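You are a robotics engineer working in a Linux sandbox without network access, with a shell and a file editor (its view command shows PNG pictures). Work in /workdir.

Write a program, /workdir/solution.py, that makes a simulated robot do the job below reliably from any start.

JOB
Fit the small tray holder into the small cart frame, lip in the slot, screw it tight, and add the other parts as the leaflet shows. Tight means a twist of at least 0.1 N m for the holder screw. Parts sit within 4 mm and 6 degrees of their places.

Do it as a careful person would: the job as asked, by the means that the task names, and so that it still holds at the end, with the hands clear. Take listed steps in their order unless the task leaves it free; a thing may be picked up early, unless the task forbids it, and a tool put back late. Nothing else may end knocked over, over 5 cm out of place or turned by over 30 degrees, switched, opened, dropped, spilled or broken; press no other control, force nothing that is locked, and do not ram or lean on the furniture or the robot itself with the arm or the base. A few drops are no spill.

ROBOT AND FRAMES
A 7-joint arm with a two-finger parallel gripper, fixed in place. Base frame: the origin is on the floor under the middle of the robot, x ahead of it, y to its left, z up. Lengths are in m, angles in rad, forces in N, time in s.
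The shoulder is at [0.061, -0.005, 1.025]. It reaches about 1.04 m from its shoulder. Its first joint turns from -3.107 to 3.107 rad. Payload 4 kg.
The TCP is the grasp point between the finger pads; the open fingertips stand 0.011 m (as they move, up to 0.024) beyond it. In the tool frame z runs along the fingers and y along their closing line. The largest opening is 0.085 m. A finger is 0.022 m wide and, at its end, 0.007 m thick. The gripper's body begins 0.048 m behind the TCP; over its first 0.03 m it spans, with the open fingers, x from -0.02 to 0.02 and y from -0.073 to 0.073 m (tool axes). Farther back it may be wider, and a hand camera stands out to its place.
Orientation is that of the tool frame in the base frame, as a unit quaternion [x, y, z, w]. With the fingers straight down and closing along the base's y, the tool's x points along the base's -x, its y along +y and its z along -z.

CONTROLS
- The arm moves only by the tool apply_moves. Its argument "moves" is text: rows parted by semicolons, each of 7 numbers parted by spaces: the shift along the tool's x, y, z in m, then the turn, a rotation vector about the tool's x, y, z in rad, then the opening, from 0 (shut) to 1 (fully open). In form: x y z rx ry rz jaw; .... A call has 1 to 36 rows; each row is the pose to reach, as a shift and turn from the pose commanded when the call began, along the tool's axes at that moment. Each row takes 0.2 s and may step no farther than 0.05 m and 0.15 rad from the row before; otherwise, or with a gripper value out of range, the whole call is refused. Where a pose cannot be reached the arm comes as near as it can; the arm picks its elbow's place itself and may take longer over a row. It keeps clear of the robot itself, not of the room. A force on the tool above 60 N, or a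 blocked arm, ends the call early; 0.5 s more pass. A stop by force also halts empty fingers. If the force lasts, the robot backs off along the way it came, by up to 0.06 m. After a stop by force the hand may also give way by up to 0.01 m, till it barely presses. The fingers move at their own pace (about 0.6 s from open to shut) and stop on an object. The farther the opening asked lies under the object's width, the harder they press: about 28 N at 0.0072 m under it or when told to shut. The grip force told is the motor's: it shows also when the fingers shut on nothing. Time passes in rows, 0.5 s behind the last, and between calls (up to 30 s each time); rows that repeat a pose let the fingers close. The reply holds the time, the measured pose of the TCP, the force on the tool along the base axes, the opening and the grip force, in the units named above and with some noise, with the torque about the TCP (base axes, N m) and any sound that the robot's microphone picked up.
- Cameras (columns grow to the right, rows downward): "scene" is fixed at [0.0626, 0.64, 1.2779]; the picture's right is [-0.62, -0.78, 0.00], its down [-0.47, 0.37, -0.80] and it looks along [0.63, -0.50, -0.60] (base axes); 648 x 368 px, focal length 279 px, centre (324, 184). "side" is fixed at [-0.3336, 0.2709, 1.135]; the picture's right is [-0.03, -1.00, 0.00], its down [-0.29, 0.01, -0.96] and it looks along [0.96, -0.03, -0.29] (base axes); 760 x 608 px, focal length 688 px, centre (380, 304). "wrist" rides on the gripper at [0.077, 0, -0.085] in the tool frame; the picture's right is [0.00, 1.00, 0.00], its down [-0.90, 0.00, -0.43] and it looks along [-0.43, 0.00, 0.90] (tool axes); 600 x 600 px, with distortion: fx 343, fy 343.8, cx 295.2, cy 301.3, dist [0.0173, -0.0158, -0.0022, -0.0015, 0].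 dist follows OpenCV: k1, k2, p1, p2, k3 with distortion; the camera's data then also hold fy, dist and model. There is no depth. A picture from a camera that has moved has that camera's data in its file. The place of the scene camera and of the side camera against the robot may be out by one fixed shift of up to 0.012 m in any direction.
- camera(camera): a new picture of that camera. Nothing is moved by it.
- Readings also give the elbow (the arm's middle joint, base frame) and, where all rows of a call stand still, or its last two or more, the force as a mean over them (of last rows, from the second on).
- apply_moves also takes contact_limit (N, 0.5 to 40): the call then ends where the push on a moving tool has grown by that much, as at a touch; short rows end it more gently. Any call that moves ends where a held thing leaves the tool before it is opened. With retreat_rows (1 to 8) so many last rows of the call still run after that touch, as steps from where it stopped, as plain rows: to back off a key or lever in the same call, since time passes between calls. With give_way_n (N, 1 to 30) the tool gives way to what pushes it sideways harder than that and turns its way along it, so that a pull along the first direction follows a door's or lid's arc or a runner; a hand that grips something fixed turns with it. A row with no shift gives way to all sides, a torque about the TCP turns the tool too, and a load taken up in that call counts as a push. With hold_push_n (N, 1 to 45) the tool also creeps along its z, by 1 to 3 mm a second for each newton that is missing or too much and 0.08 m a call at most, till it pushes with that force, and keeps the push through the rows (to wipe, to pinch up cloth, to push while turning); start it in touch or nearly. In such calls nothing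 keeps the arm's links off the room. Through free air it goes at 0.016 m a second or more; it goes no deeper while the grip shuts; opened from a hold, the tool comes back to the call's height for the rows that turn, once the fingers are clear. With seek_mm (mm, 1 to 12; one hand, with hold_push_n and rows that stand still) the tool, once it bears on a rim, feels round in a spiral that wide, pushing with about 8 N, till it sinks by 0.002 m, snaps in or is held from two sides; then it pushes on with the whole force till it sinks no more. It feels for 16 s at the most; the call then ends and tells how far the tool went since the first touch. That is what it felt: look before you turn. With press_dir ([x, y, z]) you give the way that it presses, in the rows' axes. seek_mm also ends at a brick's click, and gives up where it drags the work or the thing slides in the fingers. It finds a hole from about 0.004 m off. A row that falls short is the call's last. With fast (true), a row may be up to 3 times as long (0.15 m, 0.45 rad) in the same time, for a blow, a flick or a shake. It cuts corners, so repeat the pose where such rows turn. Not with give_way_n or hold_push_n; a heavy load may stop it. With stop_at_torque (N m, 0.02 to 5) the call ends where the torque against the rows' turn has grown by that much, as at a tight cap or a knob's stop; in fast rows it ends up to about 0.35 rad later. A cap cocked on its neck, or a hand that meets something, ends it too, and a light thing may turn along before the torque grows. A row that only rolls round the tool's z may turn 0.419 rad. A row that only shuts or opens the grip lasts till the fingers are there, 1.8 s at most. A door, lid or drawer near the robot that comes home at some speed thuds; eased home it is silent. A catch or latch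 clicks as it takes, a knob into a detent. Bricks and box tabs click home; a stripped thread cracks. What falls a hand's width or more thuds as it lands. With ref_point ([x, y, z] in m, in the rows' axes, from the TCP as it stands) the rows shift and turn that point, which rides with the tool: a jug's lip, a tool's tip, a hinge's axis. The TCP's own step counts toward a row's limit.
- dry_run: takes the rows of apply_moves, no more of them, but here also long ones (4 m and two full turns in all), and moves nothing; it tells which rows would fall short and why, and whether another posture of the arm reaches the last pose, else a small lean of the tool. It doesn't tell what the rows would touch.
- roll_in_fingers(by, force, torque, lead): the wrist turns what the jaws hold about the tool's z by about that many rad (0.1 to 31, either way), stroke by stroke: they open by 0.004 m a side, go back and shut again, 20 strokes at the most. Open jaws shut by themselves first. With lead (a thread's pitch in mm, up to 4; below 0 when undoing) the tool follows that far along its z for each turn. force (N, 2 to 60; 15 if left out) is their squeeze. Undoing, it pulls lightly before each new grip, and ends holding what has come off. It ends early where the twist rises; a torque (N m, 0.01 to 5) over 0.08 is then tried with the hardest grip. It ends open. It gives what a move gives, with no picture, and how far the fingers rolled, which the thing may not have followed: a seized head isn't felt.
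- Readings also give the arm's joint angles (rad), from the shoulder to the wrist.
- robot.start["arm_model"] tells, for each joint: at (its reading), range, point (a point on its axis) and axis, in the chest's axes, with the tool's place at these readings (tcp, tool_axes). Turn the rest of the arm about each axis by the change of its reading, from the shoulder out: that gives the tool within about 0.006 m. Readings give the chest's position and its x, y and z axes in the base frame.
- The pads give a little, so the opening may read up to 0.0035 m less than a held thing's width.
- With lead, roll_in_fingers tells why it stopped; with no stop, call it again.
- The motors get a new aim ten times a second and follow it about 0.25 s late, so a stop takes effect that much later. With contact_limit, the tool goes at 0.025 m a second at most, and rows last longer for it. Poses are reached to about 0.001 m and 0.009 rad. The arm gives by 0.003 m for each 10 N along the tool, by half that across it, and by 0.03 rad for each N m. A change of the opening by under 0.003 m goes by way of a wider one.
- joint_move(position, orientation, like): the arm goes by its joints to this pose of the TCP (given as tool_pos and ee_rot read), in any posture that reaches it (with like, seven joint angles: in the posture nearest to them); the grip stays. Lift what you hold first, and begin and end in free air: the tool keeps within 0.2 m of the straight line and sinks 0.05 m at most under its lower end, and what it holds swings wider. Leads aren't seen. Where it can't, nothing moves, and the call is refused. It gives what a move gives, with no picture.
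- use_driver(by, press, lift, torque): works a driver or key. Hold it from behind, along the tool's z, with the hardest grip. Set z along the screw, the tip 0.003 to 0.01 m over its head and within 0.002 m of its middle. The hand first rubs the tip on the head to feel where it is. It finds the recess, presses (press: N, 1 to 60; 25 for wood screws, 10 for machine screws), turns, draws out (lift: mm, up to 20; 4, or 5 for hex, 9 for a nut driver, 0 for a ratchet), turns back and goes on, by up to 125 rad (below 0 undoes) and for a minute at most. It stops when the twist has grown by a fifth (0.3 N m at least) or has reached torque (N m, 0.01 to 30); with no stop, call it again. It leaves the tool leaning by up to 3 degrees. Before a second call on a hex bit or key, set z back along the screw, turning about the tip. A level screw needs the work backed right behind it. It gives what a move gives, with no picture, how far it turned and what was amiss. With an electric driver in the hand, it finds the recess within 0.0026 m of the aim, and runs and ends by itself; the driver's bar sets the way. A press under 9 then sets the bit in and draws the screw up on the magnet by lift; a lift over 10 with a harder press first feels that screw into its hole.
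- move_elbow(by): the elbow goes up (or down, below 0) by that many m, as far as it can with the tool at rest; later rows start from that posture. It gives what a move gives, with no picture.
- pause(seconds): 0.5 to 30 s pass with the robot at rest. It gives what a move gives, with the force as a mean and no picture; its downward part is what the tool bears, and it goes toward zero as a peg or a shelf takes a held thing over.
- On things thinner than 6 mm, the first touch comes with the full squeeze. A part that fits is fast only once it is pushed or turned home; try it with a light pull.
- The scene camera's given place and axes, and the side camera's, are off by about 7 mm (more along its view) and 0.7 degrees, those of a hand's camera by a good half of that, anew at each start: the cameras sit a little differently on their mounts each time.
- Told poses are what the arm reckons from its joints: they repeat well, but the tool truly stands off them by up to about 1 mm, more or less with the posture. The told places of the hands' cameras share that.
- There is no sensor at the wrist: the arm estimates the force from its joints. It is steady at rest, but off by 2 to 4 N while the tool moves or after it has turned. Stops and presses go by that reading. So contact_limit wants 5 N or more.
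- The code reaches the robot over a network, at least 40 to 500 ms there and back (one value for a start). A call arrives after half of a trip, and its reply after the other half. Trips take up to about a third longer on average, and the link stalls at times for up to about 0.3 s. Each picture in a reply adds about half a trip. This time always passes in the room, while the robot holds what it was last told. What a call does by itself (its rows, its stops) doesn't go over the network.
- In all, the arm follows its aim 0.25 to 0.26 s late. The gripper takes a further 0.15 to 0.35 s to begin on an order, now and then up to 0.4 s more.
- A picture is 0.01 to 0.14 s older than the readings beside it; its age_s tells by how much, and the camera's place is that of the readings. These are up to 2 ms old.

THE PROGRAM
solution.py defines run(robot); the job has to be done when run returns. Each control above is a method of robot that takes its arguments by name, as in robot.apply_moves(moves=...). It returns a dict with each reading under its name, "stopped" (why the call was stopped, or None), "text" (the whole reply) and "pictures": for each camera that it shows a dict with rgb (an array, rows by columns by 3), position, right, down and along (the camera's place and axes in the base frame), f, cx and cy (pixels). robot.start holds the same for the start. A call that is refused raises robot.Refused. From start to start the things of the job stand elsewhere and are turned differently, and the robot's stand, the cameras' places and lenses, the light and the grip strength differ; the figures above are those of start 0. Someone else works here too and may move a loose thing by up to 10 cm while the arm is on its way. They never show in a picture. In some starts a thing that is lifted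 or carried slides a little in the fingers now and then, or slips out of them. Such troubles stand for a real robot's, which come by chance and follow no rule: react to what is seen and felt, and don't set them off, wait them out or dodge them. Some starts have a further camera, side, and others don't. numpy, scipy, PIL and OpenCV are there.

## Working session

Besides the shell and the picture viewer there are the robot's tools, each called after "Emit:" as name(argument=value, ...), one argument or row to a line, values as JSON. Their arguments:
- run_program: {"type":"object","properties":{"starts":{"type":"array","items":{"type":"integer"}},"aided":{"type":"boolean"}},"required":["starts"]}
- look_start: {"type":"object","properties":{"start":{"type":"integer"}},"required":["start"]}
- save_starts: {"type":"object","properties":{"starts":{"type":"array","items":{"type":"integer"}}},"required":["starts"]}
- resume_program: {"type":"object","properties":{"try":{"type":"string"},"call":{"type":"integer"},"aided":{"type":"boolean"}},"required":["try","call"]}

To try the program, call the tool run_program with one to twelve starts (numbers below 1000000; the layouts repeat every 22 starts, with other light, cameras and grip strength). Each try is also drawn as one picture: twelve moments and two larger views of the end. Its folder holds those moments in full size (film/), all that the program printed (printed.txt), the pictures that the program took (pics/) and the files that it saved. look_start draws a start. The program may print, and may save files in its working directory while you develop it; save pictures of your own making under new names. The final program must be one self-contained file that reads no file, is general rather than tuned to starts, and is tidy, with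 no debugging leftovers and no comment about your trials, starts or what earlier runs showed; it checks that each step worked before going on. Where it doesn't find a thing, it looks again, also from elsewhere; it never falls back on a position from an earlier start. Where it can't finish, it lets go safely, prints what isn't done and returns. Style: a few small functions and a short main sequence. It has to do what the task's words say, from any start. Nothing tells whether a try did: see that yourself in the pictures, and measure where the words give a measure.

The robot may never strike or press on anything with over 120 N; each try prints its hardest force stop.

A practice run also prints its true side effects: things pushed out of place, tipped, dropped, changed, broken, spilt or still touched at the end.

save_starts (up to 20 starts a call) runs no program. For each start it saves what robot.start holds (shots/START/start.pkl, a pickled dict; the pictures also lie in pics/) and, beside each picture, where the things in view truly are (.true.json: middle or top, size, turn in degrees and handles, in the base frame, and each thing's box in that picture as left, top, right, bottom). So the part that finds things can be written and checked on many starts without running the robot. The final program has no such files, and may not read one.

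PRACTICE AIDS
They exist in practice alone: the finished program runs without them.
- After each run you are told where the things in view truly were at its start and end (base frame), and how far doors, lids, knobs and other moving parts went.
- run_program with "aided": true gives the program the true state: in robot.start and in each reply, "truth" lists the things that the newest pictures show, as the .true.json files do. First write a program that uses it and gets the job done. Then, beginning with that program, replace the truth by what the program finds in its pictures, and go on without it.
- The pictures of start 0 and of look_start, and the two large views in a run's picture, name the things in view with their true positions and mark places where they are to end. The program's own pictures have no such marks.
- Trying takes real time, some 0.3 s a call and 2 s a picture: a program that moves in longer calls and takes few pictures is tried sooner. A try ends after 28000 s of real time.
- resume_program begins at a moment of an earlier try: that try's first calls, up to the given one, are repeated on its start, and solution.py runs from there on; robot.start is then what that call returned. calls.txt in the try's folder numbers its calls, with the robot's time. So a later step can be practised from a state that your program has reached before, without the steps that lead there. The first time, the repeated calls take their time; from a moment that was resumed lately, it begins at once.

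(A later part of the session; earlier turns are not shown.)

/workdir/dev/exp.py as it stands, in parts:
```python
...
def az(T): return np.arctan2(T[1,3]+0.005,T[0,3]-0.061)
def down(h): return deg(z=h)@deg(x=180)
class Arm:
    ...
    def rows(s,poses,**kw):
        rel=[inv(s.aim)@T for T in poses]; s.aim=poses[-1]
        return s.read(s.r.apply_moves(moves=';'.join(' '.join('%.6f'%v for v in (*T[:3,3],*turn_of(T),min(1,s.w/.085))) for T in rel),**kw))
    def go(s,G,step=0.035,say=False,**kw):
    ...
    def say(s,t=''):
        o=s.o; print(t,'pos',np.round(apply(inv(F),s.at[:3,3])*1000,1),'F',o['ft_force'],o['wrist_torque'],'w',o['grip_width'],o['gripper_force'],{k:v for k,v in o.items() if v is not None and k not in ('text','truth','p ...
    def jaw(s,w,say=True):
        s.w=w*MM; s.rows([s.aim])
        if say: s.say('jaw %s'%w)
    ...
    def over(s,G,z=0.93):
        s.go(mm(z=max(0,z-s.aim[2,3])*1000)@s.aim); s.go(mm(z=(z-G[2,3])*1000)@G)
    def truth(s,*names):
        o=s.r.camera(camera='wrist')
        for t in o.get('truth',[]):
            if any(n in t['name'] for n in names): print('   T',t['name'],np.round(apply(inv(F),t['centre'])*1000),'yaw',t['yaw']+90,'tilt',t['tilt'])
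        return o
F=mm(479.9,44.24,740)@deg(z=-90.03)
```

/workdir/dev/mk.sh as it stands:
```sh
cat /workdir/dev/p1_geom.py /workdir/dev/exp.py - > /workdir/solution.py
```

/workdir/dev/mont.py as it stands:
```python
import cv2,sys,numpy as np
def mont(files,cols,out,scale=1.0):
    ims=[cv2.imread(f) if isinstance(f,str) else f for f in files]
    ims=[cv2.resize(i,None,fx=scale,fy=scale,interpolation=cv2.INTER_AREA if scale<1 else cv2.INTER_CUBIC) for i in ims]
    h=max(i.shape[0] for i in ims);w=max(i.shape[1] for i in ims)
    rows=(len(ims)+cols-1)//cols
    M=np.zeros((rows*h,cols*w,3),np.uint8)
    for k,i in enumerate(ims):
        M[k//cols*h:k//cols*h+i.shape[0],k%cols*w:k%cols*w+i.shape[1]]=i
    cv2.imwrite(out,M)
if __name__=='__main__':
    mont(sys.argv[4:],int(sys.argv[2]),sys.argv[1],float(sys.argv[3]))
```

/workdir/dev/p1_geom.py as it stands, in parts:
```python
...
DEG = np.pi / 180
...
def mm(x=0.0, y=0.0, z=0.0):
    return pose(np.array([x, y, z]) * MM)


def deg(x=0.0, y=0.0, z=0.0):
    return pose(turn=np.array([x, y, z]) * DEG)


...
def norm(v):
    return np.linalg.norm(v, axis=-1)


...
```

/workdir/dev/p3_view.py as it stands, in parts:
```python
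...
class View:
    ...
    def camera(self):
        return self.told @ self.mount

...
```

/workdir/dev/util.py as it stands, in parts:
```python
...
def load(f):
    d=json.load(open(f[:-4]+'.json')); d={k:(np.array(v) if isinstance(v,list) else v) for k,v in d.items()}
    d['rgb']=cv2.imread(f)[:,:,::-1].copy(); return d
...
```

Emit:
run_program(
  starts=[11,12,13,14,15,16,17,18,19,20,21],
  aided=true,
)

```text
start 11: the program ran to its end; ended at 20 s after 11 calls; force stops 0; side effects: none; picture: runs/016_start11/film.png
truly, at the start (base frame, m): small tray holder middle [0.478, 0.202, 0.769], turned -72.0 degrees; grease cup middle [0.428, -0.336, 0.755], turned -102.0 degrees; foil insert middle [0.602, -0.455, 0.756], turned -52.0 degrees; small drip tray middle [0.64, -0.282, 0.763], turned 170.0 degrees; drain strainer middle [0.636, -0.12, 0.754], turned -115.0 degrees; holder screw middle [0.645, -0.07, 0.751], turned 107.0 degrees; holder screw middle [0.775, 0.294, 0.751], turned -115.0 degrees; hose clip middle [0.636, 0.257, 0.757], turned 27.0 degrees
truly, at the end (base frame, m): small tray holder middle [0.478, 0.202, 0.769], turned -72.0 degrees; grease cup middle [0.428, -0.336, 0.755], turned -102.0 degrees; foil insert middle [0.602, -0.455, 0.756], turned -52.0 degrees; small drip tray middle [0.64, -0.282, 0.763], turned 170.0 degrees; drain strainer middle [0.636, -0.12, 0.754], turned -115.0 degrees; holder screw middle [0.645, -0.07, 0.751], turned 107.0 degrees; holder screw middle [0.775, 0.294, 0.751], turned -115.0 degrees; hose clip middle [0.636, 0.257, 0.757], turned 27.0 degrees
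grip 23.9

start 12: the program ran to its end; ended at 17 s after 11 calls; force stops 0; side effects: none; picture: runs/016_start12/film.png
truly, at the start (base frame, m): small tray holder middle [0.445, 0.185, 0.769], turned 87.0 degrees; grease cup middle [0.545, -0.139, 0.755], turned 151.0 degrees; foil insert middle [0.538, -0.561, 0.756], turned -97.0 degrees; small drip tray middle [0.458, -0.354, 0.763], turned -153.0 degrees; drain strainer middle [0.538, 0.046, 0.754], turned -108.0 degrees; holder screw middle [0.513, -0.046, 0.751], turned -127.0 degrees; holder screw middle [0.755, 0.229, 0.751], turned 50.0 degrees; hose clip middle [0.664, -0.116, 0.757], turned -103.0 degrees
truly, at the end (base frame, m): small tray holder middle [0.445, 0.185, 0.769], turned 87.0 degrees; grease cup middle [0.545, -0.139, 0.755], turned 151.0 degrees; foil insert middle [0.538, -0.561, 0.756], turned -97.0 degrees; small drip tray middle [0.458, -0.354, 0.763], turned -153.0 degrees; drain strainer middle [0.538, 0.046, 0.754], turned -108.0 degrees; holder screw middle [0.755, 0.229, 0.751], turned 50.0 degrees; hose clip middle [0.664, -0.116, 0.757], turned -103.0 degrees
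grip 16.6

start 13: the program ran to its end; ended at 21 s after 12 calls; force stops 0; side effects: none; picture: runs/016_start13/film.png
truly, at the start (base frame, m): small tray holder middle [0.429, 0.17, 0.769], turned -99.0 degrees; grease cup middle [0.39, -0.352, 0.755], turned 111.0 degrees; foil insert middle [0.388, -0.53, 0.756], turned 151.0 degrees; small drip tray middle [0.628, -0.449, 0.763], turned 37.0 degrees; drain strainer middle [0.696, 0.019, 0.754], turned 121.0 degrees; holder screw middle [0.499, -0.063, 0.751], turned -177.0 degrees; holder screw middle [0.572, 0.08, 0.751], turned 92.0 degrees; hose clip middle [0.683, 0.283, 0.757], turned 109.0 degrees; cross screwdriver middle [0.467, 0.324, 0.755], turned -10.0 degrees
truly, at the end (base frame, m): small tray holder middle [0.429, 0.17, 0.769], turned -99.0 degrees; grease cup middle [0.39, -0.352, 0.755], turned 111.0 degrees; foil insert middle [0.388, -0.53, 0.756], turned 151.0 degrees; small drip tray middle [0.628, -0.449, 0.763], turned 37.0 degrees; drain strainer middle [0.696, 0.019, 0.754], turned 121.0 degrees; holder screw middle [0.572, 0.08, 0.751], turned 92.0 degrees; hose clip middle [0.683, 0.283, 0.757], turned 109.0 degrees
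grip 28.6

start 14: the program ran to its end; ended at 18 s after 11 calls; force stops 0; side effects: none; picture: runs/016_start14/film.png
truly, at the start (base frame, m): small tray holder middle [0.537, -0.081, 0.769], turned -130.0 degrees; grease cup middle [0.205, -0.356, 0.755], turned 136.0 degrees; foil insert middle [0.134, -0.483, 0.756], turned 138.0 degrees; small drip tray middle [0.315, -0.575, 0.763], turned -92.0 degrees; drain strainer middle [0.476, -0.244, 0.754], turned 157.0 degrees; holder screw middle [0.777, -0.063, 0.751], turned -27.0 degrees; holder screw middle [0.638, -0.358, 0.751], turned -115.0 degrees; hose clip middle [0.703, -0.298, 0.757], turned 130.0 degrees; cross screwdriver middle [0.623, 0.014, 0.755], turned -45.0 degrees
truly, at the end (base frame, m): small tray holder middle [0.537, -0.081, 0.769], turned -130.0 degrees; grease cup middle [0.205, -0.356, 0.755], turned 136.0 degrees; foil insert middle [0.134, -0.483, 0.756], turned 138.0 degrees; small drip tray middle [0.315, -0.575, 0.763], turned -92.0 degrees; drain strainer middle [0.476, -0.244, 0.754], turned 157.0 degrees; holder screw middle [0.777, -0.063, 0.751], turned -27.0 degrees; holder screw middle [0.638, -0.358, 0.751], turned -115.0 degrees; hose clip middle [0.703, -0.298, 0.757], turned 130.0 degrees
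grip 16.8
go err [1.3 0.8 0.3] pos [ 345.5 -120.4  410.3] F [1.6, -2.4, -0.8] [0.22, -0.01, 0.28] w 0.0851 0.1 {'clock': 8.4}

start 15: the program ran to its end; ended at 17 s after 11 calls; force stops 0; side effects: none; picture: runs/016_start15/film.png
truly, at the start (base frame, m): small tray holder middle [0.469, 0.049, 0.769], turned 173.0 degrees; grease cup middle [0.482, -0.392, 0.755], turned -6.0 degrees; foil insert middle [0.388, -0.54, 0.756], turned 134.0 degrees; small drip tray middle [0.66, -0.471, 0.763], turned -6.0 degrees; drain strainer middle [0.729, 0.102, 0.754], turned 90.0 degrees; holder screw middle [0.84, 0.095, 0.751], turned 117.0 degrees; holder screw middle [0.716, -0.228, 0.751], turned -76.0 degrees; hose clip middle [0.565, -0.153, 0.757], turned -179.0 degrees; grease catcher leaflet middle [0.867, -0.257, 0.873], turned -91.0 degrees
truly, at the end (base frame, m): small tray holder middle [0.469, 0.049, 0.769], turned 173.0 degrees; grease cup middle [0.482, -0.392, 0.755], turned -6.0 degrees; foil insert middle [0.388, -0.54, 0.756], turned 134.0 degrees; small drip tray middle [0.66, -0.471, 0.763], turned -6.0 degrees; drain strainer middle [0.729, 0.102, 0.754], turned 90.0 degrees; holder screw middle [0.84, 0.095, 0.751], turned 117.0 degrees; holder screw middle [0.716, -0.228, 0.751], turned -76.0 degrees; hose clip middle [0.565, -0.153, 0.757], turned -179.0 degrees
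grip 25.3

start 16: the program ran to its end; ended at 22 s after 12 calls; force stops 0; side effects: none; picture: runs/016_start16/film.png
truly, at the start (base frame, m): small tray holder middle [0.723, -0.038, 0.769], turned -135.0 degrees; grease cup middle [0.292, -0.415, 0.755], turned 17.0 degrees; foil insert middle [0.177, -0.538, 0.756], turned -135.0 degrees; small drip tray middle [0.47, -0.576, 0.763], turned -60.0 degrees; drain strainer middle [0.53, -0.117, 0.754], turned -43.0 degrees; holder screw middle [0.669, -0.281, 0.751], turned 158.0 degrees; hose clip middle [0.704, -0.209, 0.757], turned -113.0 degrees
truly, at the end (base frame, m): small tray holder middle [0.723, -0.038, 0.769], turned -135.0 degrees; grease cup middle [0.292, -0.415, 0.755], turned 17.0 degrees; foil insert middle [0.177, -0.538, 0.756], turned -135.0 degrees; small drip tray middle [0.47, -0.576, 0.763], turned -60.0 degrees; drain strainer middle [0.53, -0.117, 0.754], turned -43.0 degrees; holder screw middle [0.669, -0.281, 0.751], turned 158.0 degrees; hose clip middle [0.704, -0.209, 0.757], turned -113.0 degrees
grip 29.6

start 17: the program ran to its end; ended at 21 s after 12 calls; force stops 0; side effects: none; picture: runs/016_start17/film.png
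truly, at the start (base frame, m): small tray holder middle [0.397, 0.139, 0.769], turned -1.0 degrees; grease cup middle [0.57, -0.071, 0.755], turned -92.0 degrees; foil insert middle [0.455, -0.615, 0.756], turned 16.0 degrees; small drip tray middle [0.484, -0.403, 0.763], turned 19.0 degrees; drain strainer middle [0.529, 0.188, 0.754], turned 147.0 degrees; holder screw middle [0.742, 0.153, 0.751], turned 74.0 degrees; holder screw middle [0.685, 0.232, 0.751], turned -101.0 degrees; hose clip middle [0.704, -0.027, 0.757], turned 152.0 degrees
truly, at the end (base frame, m): small tray holder middle [0.397, 0.139, 0.769], turned -1.0 degrees; grease cup middle [0.57, -0.071, 0.755], turned -92.0 degrees; foil insert middle [0.455, -0.615, 0.756], turned 16.0 degrees; small drip tray middle [0.484, -0.403, 0.763], turned 19.0 degrees; drain strainer middle [0.529, 0.188, 0.754], turned 147.0 degrees; holder screw middle [0.742, 0.153, 0.751], turned 74.0 degrees; holder screw middle [0.685, 0.232, 0.751], turned -101.0 degrees; hose clip middle [0.704, -0.027, 0.757], turned 152.0 degrees
grip 24.4
go err [-1.4  0.6  0.5] pos [ 4.860e+01 -3.000e-01  4.105e+02] F [1.9, 1.9, -0.7] [-0.41, 0.11, -0.4] w 0.0853 0.1 {'clock': 15.5}

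start 18: the program ran to its end; ended at 16 s after 11 calls; force stops 0; side effects: none; picture: runs/016_start18/film.png
truly, at the start (base frame, m): small tray holder middle [0.374, 0.126, 0.769], turned -92.0 degrees; grease cup middle [0.42, -0.349, 0.755], turned 50.0 degrees; foil insert middle [0.342, -0.561, 0.756], turned -19.0 degrees; small drip tray middle [0.593, -0.429, 0.763], turned 1.0 degrees; drain strainer middle [0.527, -0.171, 0.754], turned -127.0 degrees; holder screw middle [0.509, -0.077, 0.751], turned -101.0 degrees; holder screw middle [0.512, 0.162, 0.751], turned 15.0 degrees; hose clip middle [0.398, -0.014, 0.757], turned -146.0 degrees
truly, at the end (base frame, m): small tray holder middle [0.374, 0.126, 0.769], turned -92.0 degrees; grease cup middle [0.42, -0.349, 0.755], turned 50.0 degrees; foil insert middle [0.342, -0.561, 0.756], turned -19.0 degrees; small drip tray middle [0.593, -0.429, 0.763], turned 1.0 degrees; drain strainer middle [0.527, -0.171, 0.754], turned -127.0 degrees; holder screw middle [0.509, -0.077, 0.751], turned -101.0 degrees; holder screw middle [0.512, 0.162, 0.751], turned 15.0 degrees; hose clip middle [0.398, -0.014, 0.757], turned -146.0 degrees
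grip 34.2

start 19: the program ran to its end; ended at 21 s after 12 calls; force stops 0; side effects: none; picture: runs/016_start19/film.png
truly, at the start (base frame, m): small tray holder middle [0.496, -0.002, 0.769], turned -88.0 degrees; grease cup middle [0.506, -0.491, 0.755], turned 138.0 degrees; foil insert middle [0.446, -0.701, 0.756], turned 54.0 degrees; small drip tray middle [0.719, -0.601, 0.763], turned -116.0 degrees; drain strainer middle [0.595, -0.236, 0.754], turned 122.0 degrees; holder screw middle [0.63, 0.032, 0.751], turned 68.0 degrees; holder screw middle [0.741, 0.052, 0.751], turned -90.0 degrees; hose clip middle [0.743, 0.093, 0.749], turned 177.0 degrees; cross screwdriver middle [0.629, 0.188, 0.755], turned -1.0 degrees
truly, at the end (base frame, m): small tray holder middle [0.496, -0.002, 0.769], turned -88.0 degrees; grease cup middle [0.506, -0.491, 0.755], turned 138.0 degrees; foil insert middle [0.446, -0.701, 0.756], turned 54.0 degrees; small drip tray middle [0.719, -0.601, 0.763], turned -116.0 degrees; drain strainer middle [0.595, -0.236, 0.754], turned 122.0 degrees; holder screw middle [0.741, 0.052, 0.751], turned -90.0 degrees; hose clip middle [0.743, 0.093, 0.749], turned 177.0 degrees
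grip 16.9
go err [ 0.8  1.3 -0.2] pos [ 345.  -120.9  409.8] F [0.2, -1.8, -1.8] [0.23, 0.54, 0.77] w 0.0848 0.1 {'clock': 12.6}

start 20: the program ran to its end; ended at 20 s after 11 calls; force stops 0; side effects: none; picture: runs/016_start20/film.png
truly, at the start (base frame, m): small tray holder middle [0.271, 0.383, 0.769], turned -45.0 degrees; grease cup middle [0.412, 0.107, 0.755], turned -117.0 degrees; foil insert middle [0.753, -0.137, 0.756], turned -151.0 degrees; small drip tray middle [0.724, 0.091, 0.763], turned 55.0 degrees; drain strainer middle [0.579, 0.232, 0.754], turned 56.0 degrees; holder screw middle [0.602, 0.376, 0.751], turned -148.0 degrees; holder screw middle [0.571, 0.165, 0.751], turned -9.0 degrees; hose clip middle [0.282, 0.163, 0.757], turned -39.0 degrees
truly, at the end (base frame, m): small tray holder middle [0.271, 0.383, 0.769], turned -45.0 degrees; grease cup middle [0.412, 0.107, 0.755], turned -117.0 degrees; foil insert middle [0.753, -0.137, 0.756], turned -151.0 degrees; small drip tray middle [0.724, 0.091, 0.763], turned 55.0 degrees; drain strainer middle [0.579, 0.232, 0.754], turned 56.0 degrees; holder screw middle [0.602, 0.376, 0.751], turned -148.0 degrees; holder screw middle [0.571, 0.165, 0.751], turned -9.0 degrees; hose clip middle [0.282, 0.163, 0.757], turned -39.0 degrees; cross screwdriver middle [0.217, 0.557, 0.755], turned 68.0 degrees
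grip 32.4
go err [-0.3 -1.3  0.9] pos [ 50.5   0.8 410.9] F [1.6, -1.5, -0.1] [0.11, 0.31, 0.36] w 0.0848 0.0 {'clock': 12.3}

start 21: the program ran to its end; ended at 16 s after 11 calls; force stops 0; side effects: none; picture: runs/016_start21/film.png
truly, at the start (base frame, m): small tray holder middle [0.341, 0.302, 0.769], turned -58.0 degrees; grease cup middle [0.618, -0.072, 0.755], turned 112.0 degrees; foil insert middle [0.704, -0.195, 0.756], turned -27.0 degrees; small drip tray middle [0.857, -0.039, 0.763], turned -121.0 degrees; drain strainer middle [0.657, 0.118, 0.754], turned -23.0 degrees; holder screw middle [0.497, 0.499, 0.751], turned -37.0 degrees; holder screw middle [0.524, 0.567, 0.751], turned -84.0 degrees; hose clip middle [0.585, 0.432, 0.757], turned -92.0 degrees
truly, at the end (base frame, m): small tray holder middle [0.341, 0.302, 0.769], turned -58.0 degrees; grease cup middle [0.618, -0.072, 0.755], turned 112.0 degrees; foil insert middle [0.704, -0.195, 0.756], turned -27.0 degrees; small drip tray middle [0.857, -0.039, 0.763], turned -121.0 degrees; drain strainer middle [0.657, 0.118, 0.754], turned -23.0 degrees; holder screw middle [0.497, 0.499, 0.751], turned -37.0 degrees; holder screw middle [0.524, 0.567, 0.751], turned -84.0 degrees; hose clip middle [0.585, 0.432, 0.757], turned -92.0 degrees; cross screwdriver middle [0.239, 0.414, 0.755], turned 46.0 degrees
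grip 14.9
go err [-1.4  0.3  0.5] pos [-248.  -123.4  410.5] F [-3.8, -1.1, -1.4] [0.42, -0.6, -0.23] w 0.0851 0.1 {'clock': 12.6}
```

```bash
cd /workdir
cat > dev/truth.py <<'E'
import pickle,glob,numpy as np,os
def run_of(s): return glob.glob('/workdir/runs/01[56]_start%d'%(s%22))[0]
def truth_of(s):
    d=run_of(s); f=glob.glob(d+'/**/truth.pkl',recursive=True)[0]; out=[]
    for t in pickle.load(open(f,'rb')):
        if not any(t['name']==u['name'] and np.linalg.norm(np.subtract(t['centre'],u['centre']))<.01 for u in out): out.append(t)
    return out
E
python3 - <<'E'
import sys; sys.path.insert(0,'dev')
from truth import *
for s in range(22):
    L=truth_of(s); T={t['name']:t for t in L}
    t=T.get('cross screwdriver'); l=T.get('grease catcher leaflet')
    if t: h=np.array(t['handles'][0][:2]); c=np.array(t['centre'][:2]); az=np.degrees(np.arctan2(h[1],h[0]-.061)); print(s,'handle r',np.hypot(h[0]-.061,h[1]).round(2),'az',az.round(),'yaw-az',(t['yaw']-az).round(),t['size'],end=' ')
    if t and l:
        a=np.radians(l['yaw']); R=np.array([[np.cos(a),np.sin(a)],[-np.sin(a),np.cos(a)]]); F=np.array(l['centre'][:2])-R[1]*0.338
        print('frame',F.round(2),l['yaw'],'in frame',(R@(c-F)*1000).round(),(t['yaw']-l['yaw'])%360,end=' ')
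    print(sum(t['name']=='holder screw' for t in L),{k for k in T}-{'cross screwdriver','grease catcher leaflet','small tray holder','grease cup','foil insert','small drip tray','drain strainer','holder screw','hose clip'})
E
python3 dev/mont.py /tmp/a.png 5 0.6 $(for s in 015_start0 015_start3 015_start7 016_start21; do ls runs/$s/pics/*wrist.png | tail -5 | tac; done)
```

```text
2 set()
1 handle r 0.54 az 43.0 yaw-az -18.0 [0.204, 0.034, 0.031] 2 set()
2 handle r 0.37 az 70.0 yaw-az -20.0 [0.204, 0.034, 0.031] 2 set()
3 handle r 0.57 az -9.0 yaw-az -20.0 [0.204, 0.034, 0.031] 2 set()
4 handle r 0.48 az 30.0 yaw-az -28.0 [0.204, 0.034, 0.031] 2 set()
5 handle r 0.52 az 32.0 yaw-az -19.0 [0.204, 0.034, 0.031] 2 set()
6 handle r 0.46 az 37.0 yaw-az -30.0 [0.204, 0.034, 0.031] 2 set()
7 handle r 0.34 az 8.0 yaw-az -12.0 [0.204, 0.034, 0.031] 2 {'small grate'}
2 set()
9 handle r 0.37 az 38.0 yaw-az -61.0 [0.204, 0.034, 0.031] frame [ 0.45 -0.27] -91.0 in frame [-477.  -58.] 68.0 2 set()
2 set()
11 handle r 0.55 az 44.0 yaw-az -51.0 [0.204, 0.034, 0.031] 2 set()
12 handle r 0.56 az 36.0 yaw-az -8.0 [0.204, 0.034, 0.031] 2 set()
13 handle r 0.48 az 44.0 yaw-az -54.0 [0.204, 0.034, 0.031] 2 set()
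14 handle r 0.52 az 6.0 yaw-az -51.0 [0.204, 0.034, 0.031] 2 set()
15 handle r 0.51 az 31.0 yaw-az -42.0 [0.204, 0.034, 0.031] frame [ 0.53 -0.25] -91.0 in frame [-506.   16.] 80.0 2 set()
1 set()
17 handle r 0.55 az 39.0 yaw-az -45.0 [0.204, 0.034, 0.031] 2 set()
18 handle r 0.44 az 37.0 yaw-az -35.0 [0.204, 0.034, 0.031] 2 set()
19 handle r 0.55 az 20.0 yaw-az -21.0 [0.204, 0.034, 0.031] 2 set()
20 handle r 0.52 az 75.0 yaw-az -7.0 [0.204, 0.034, 0.031] 2 set()
21 handle r 0.4 az 70.0 yaw-az -24.0 [0.204, 0.034, 0.031] 2 set()
```

View /tmp/a.png

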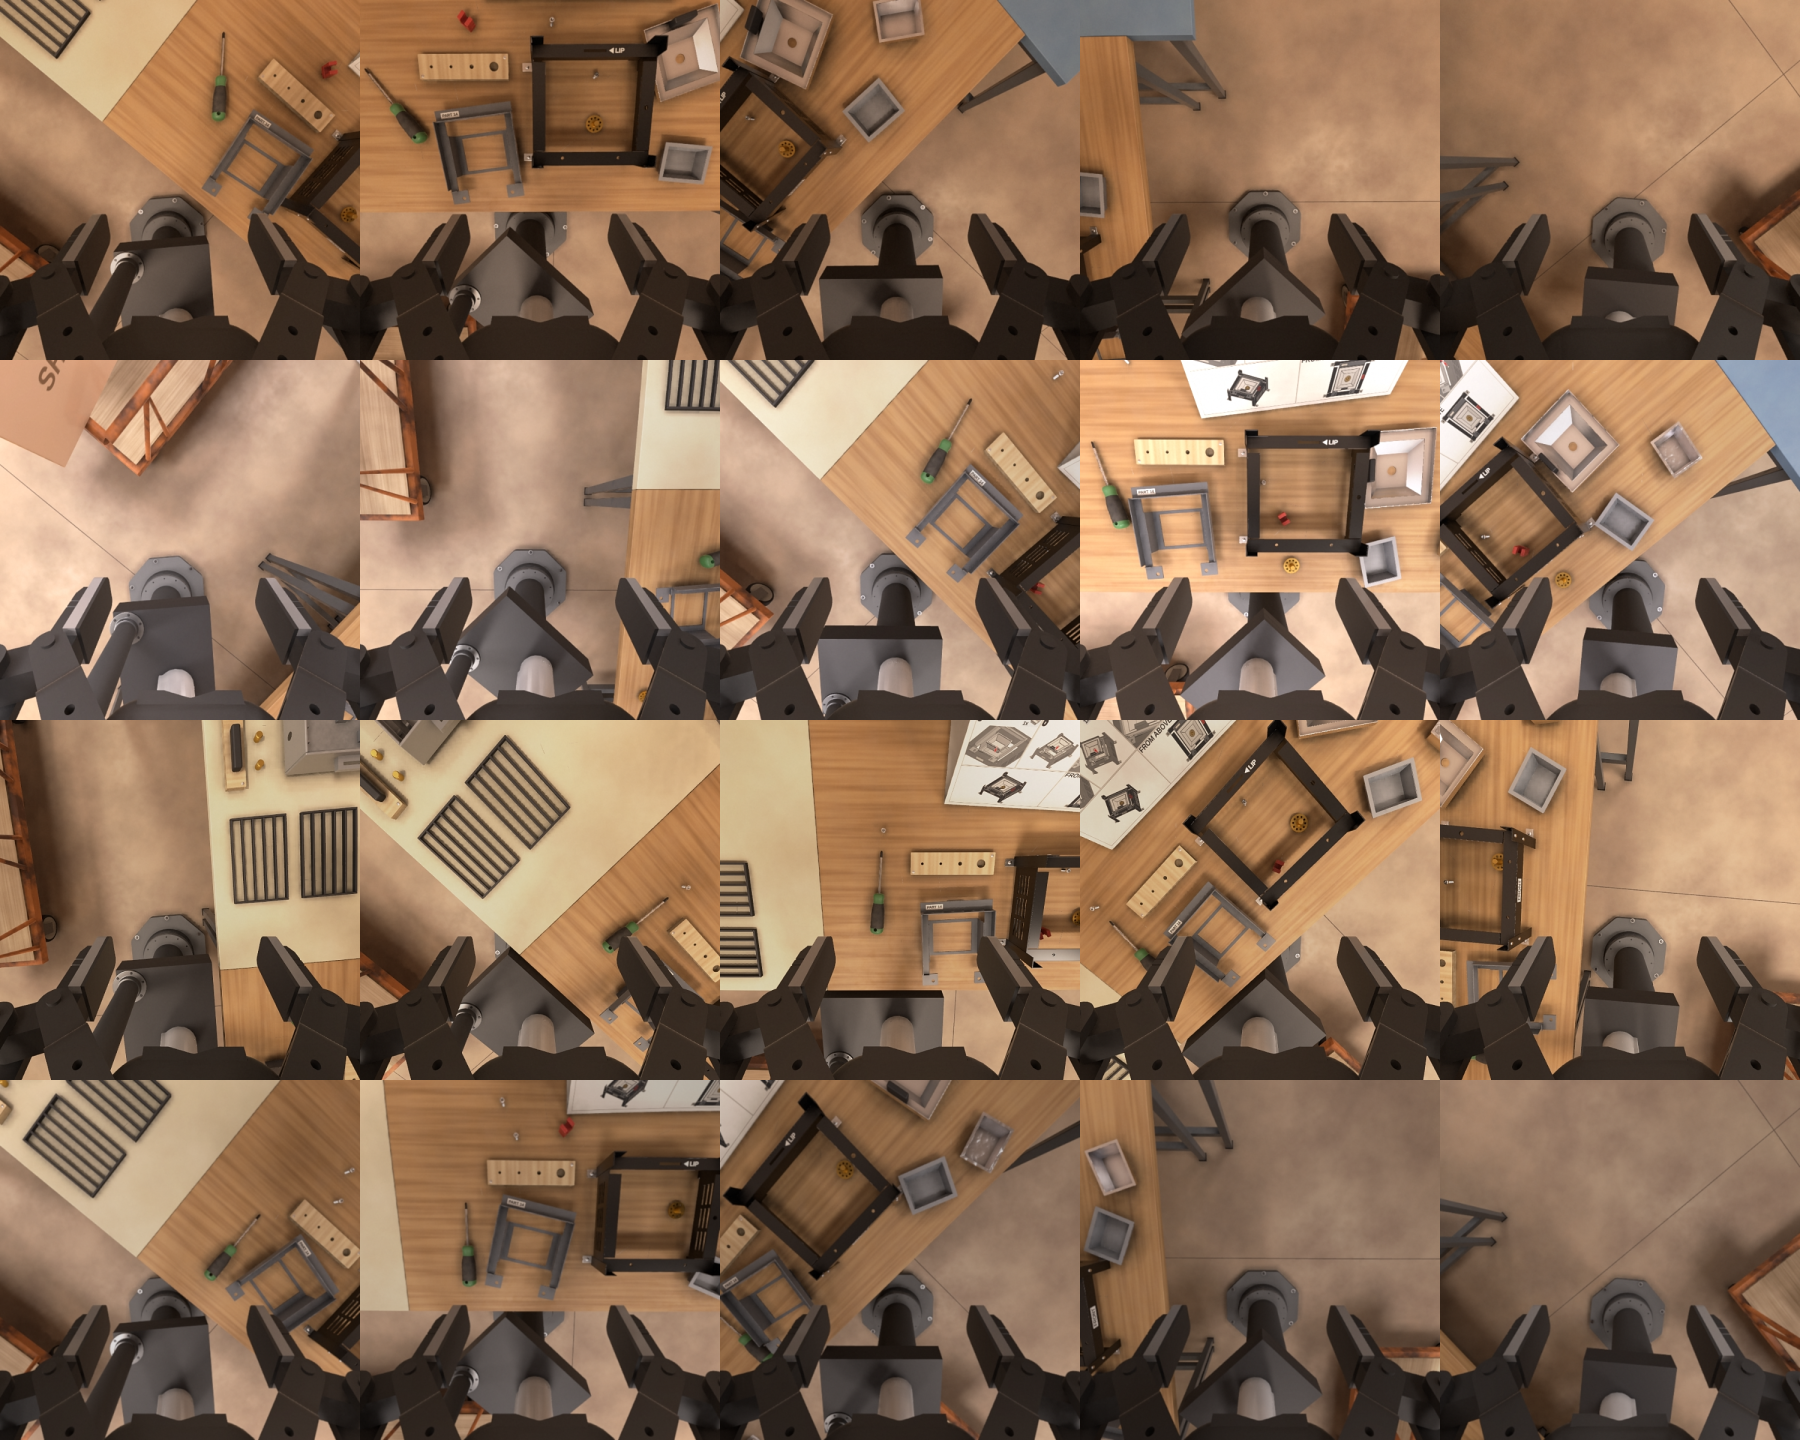

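```bash
cd /workdir; tail -3 runs/012_start10/calls.txt; sh dev/mk.sh <<'E'
def run(robot):
    a=Arm(robot); a.go(mm(z=60)@a.aim); a.jaw(55); D=mm(528,497,740)@deg(z=-18)
    G=D@mm(-78,0,26)@down(0); a.over(G); a.go(G); a.jaw(0); a.truth('driver'); a.go(mm(z=60)@G,.01); a.truth('driver')
    W=F@mm(-123,-10,55); L=177
    def P(e,lean,back=0): return W@mm(-L*np.cos(e*DEG)-back,0,L*np.sin(e*DEG))@down(0)@deg(y=-lean)
    a.over(P(50,50,15),.96); a.go(P(50,50,15)); a.truth('driver')
    for k in range(4):
        a.go(P(50+10*k,50-12.5*k)); a.rows([P(50+40*u,50-50*u) for u in np.linspace(k/4,k/4+.25,7)[1:]]); a.say('arc'); a.truth('driver')
    a.go(P(90,0,25),.01); a.truth('driver'); a.go(mm(z=-40)@a.aim); a.go(mm(z=-30)@a.aim,.0015,True,contact_limit=6); o=a.truth('driver'); print([t for t in o['truth'] if 'driver' in t['name']])
    a.go(mm(z=120)@a.aim); a.truth('driver');  robot.camera(camera='scene'); robot.pause(seconds=.5)
E
```

```text
64 294.1 s roll_in_fingers
65 294.3 s camera
66 295.7 s pause
```

Emit:
resume_program(
  try="012_start10",
  call=66,
  aided=true,
)

```text
start 10: the program ran to its end; ended at 338 s after 34 calls; force stops 0; side effects: gc driver is still touched; picture: runs/017_start10/film.png
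truly, at the start (base frame, m): small tray holder middle [0.406, 0.334, 0.769], turned -85.0 degrees; grease cup middle [0.37, -0.215, 0.755], turned 115.0 degrees; foil insert middle [0.32, -0.361, 0.756], turned -65.0 degrees; small drip tray middle [0.575, -0.264, 0.763], turned 178.0 degrees; drain strainer middle [0.622, 0.126, 0.754], turned 5.0 degrees; holder screw middle [0.327, 0.092, 0.751], turned 14.0 degrees; holder screw middle [0.488, 0.088, 0.751], turned 43.0 degrees; hose clip middle [0.745, 0.313, 0.757], turned 63.0 degrees; grease catcher leaflet middle [0.818, 0.044, 0.873], turned -90.0 degrees
truly, at the end (base frame, m): small tray holder middle [0.476, 0.045, 0.816], turned -90.0 degrees; grease cup middle [0.37, -0.215, 0.755], turned 115.0 degrees; foil insert middle [0.32, -0.361, 0.756], turned -65.0 degrees; small drip tray middle [0.575, -0.264, 0.763], turned 178.0 degrees; drain strainer middle [0.622, 0.126, 0.754], turned 5.0 degrees; holder screw middle [0.38, 0.102, 0.82], turned -84.0 degrees; holder screw middle [0.578, 0.346, 0.755], turned 134.0 degrees; hose clip middle [0.745, 0.313, 0.757], turned 63.0 degrees; cross screwdriver middle [0.469, 0.18, 0.961], turned 98.0 degrees; grease catcher leaflet middle [0.818, 0.044, 0.873], turned -90.0 degrees
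jaw 55 pos [-56.2 -99.2 171.9] F [0.1, -1.3, 2.7] [0.06, 0.3, -0.08] w 0.0552 0.1 {'clock': 298.1}
jaw 0 pos [-477.   -26.3   26.7] F [0.9, 0.9, -0.5] [-0.17, 0.05, -0.03] w 0.0333 24.7 {'clock': 307.7}
   T cross screwdriver [-453.   48.   15.] yaw 72.0 tilt 0
   T cross screwdriver [-452.   49.   75.] yaw 72.0 tilt 0
   T cross screwdriver [-210.  -11.  123.] yaw 0.0 tilt 50
arc pos [-211.7   -9.5  208.2] F [0.6, 0.4, -2.0] [0.1, 0.1, 0.11] w 0.0333 24.0 {'clock': 319.6}
   T cross screwdriver [-172.   -6.  137.] yaw 6.0 tilt 55
arc pos [-184.1   -9.3  222.2] F [0.1, 2.6, -1.1] [0.38, 0.06, -0.03] w 0.0319 22.9 {'clock': 322.8}
   T cross screwdriver [-153.  -10.  143.] yaw -1.0 tilt 67
arc pos [-153.7   -9.8  229.9] F [0.5, 3.1, -1.0] [-0.04, 0.35, -0.02] w 0.0319 21.7 {'clock': 326.0}
   T cross screwdriver [-132.  -10.  145.] yaw -2.0 tilt 79
arc pos [-123.5   -9.4  232.5] F [1.0, 2.1, -1.2] [0.1, 0.14, -0.08] w 0.0319 22.6 {'clock': 329.2}
   T cross screwdriver [-112.  -11.  147.] yaw 187.0 tilt 93
   T cross screwdriver [-137.  -11.  147.] yaw 188.0 tilt 93
go err [-0.3 -0.1 24.3] pos [-147.9  -10.3  186.3] F [0.0, 0.8, 1.2] [-0.09, 0.07, -0.14] w 0.0319 22.4 {'stopped': "stopped in row 7: the force on the tool changed by as much as was asked; the commanded pose now lies on the row's line, as far along as the tool got", 'clock': 334.4, 'stopped in row 7': "the force on the tool changed by as much as was asked; the commanded pose now lies on the row's line, as far along as the tool got"}
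   T cross screwdriver [-137.  -11.  101.] yaw 188.0 tilt 93
[{'name': 'cross screwdriver', 'centre': [0.469, 0.181, 0.841], 'size': [0.204, 0.034, 0.031], 'yaw': 98.0, 'tilt': 93, 'foot_top_z': [0.738, 0.944], 'handles': [[0.469, 0.178, 0.898]]}]
   T cross screwdriver [-136.  -11.  221.] yaw 188.0 tilt 93
```

```bash
cd /workdir; cut -c1-220 runs/017_start10/printed.txt | head -14; python3 dev/mont.py /tmp/a.png 5 0.6 $(ls runs/017_start10/pics/*wrist.png | tail -10)
```

```text
jaw 55 pos [-56.2 -99.2 171.9] F [0.1, -1.3, 2.7] [0.06, 0.3, -0.08] w 0.0552 0.1 {'clock': 298.1}
jaw 0 pos [-477.   -26.3   26.7] F [0.9, 0.9, -0.5] [-0.17, 0.05, -0.03] w 0.0333 24.7 {'clock': 307.7}
   T cross screwdriver [-453.   48.   15.] yaw 72.0 tilt 0
   T cross screwdriver [-452.   49.   75.] yaw 72.0 tilt 0
   T cross screwdriver [-210.  -11.  123.] yaw 0.0 tilt 50
arc pos [-211.7   -9.5  208.2] F [0.6, 0.4, -2.0] [0.1, 0.1, 0.11] w 0.0333 24.0 {'clock': 319.6}
   T cross screwdriver [-172.   -6.  137.] yaw 6.0 tilt 55
arc pos [-184.1   -9.3  222.2] F [0.1, 2.6, -1.1] [0.38, 0.06, -0.03] w 0.0319 22.9 {'clock': 322.8}
   T cross screwdriver [-153.  -10.  143.] yaw -1.0 tilt 67
arc pos [-153.7   -9.8  229.9] F [0.5, 3.1, -1.0] [-0.04, 0.35, -0.02] w 0.0319 21.7 {'clock': 326.0}
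   T cross screwdriver [-132.  -10.  145.] yaw -2.0 tilt 79
arc pos [-123.5   -9.4  232.5] F [1.0, 2.1, -1.2] [0.1, 0.14, -0.08] w 0.0319 22.6 {'clock': 329.2}
   T cross screwdriver [-112.  -11.  147.] yaw 187.0 tilt 93
   T cross screwdriver [-137.  -11.  147.] yaw 188.0 tilt 93
```

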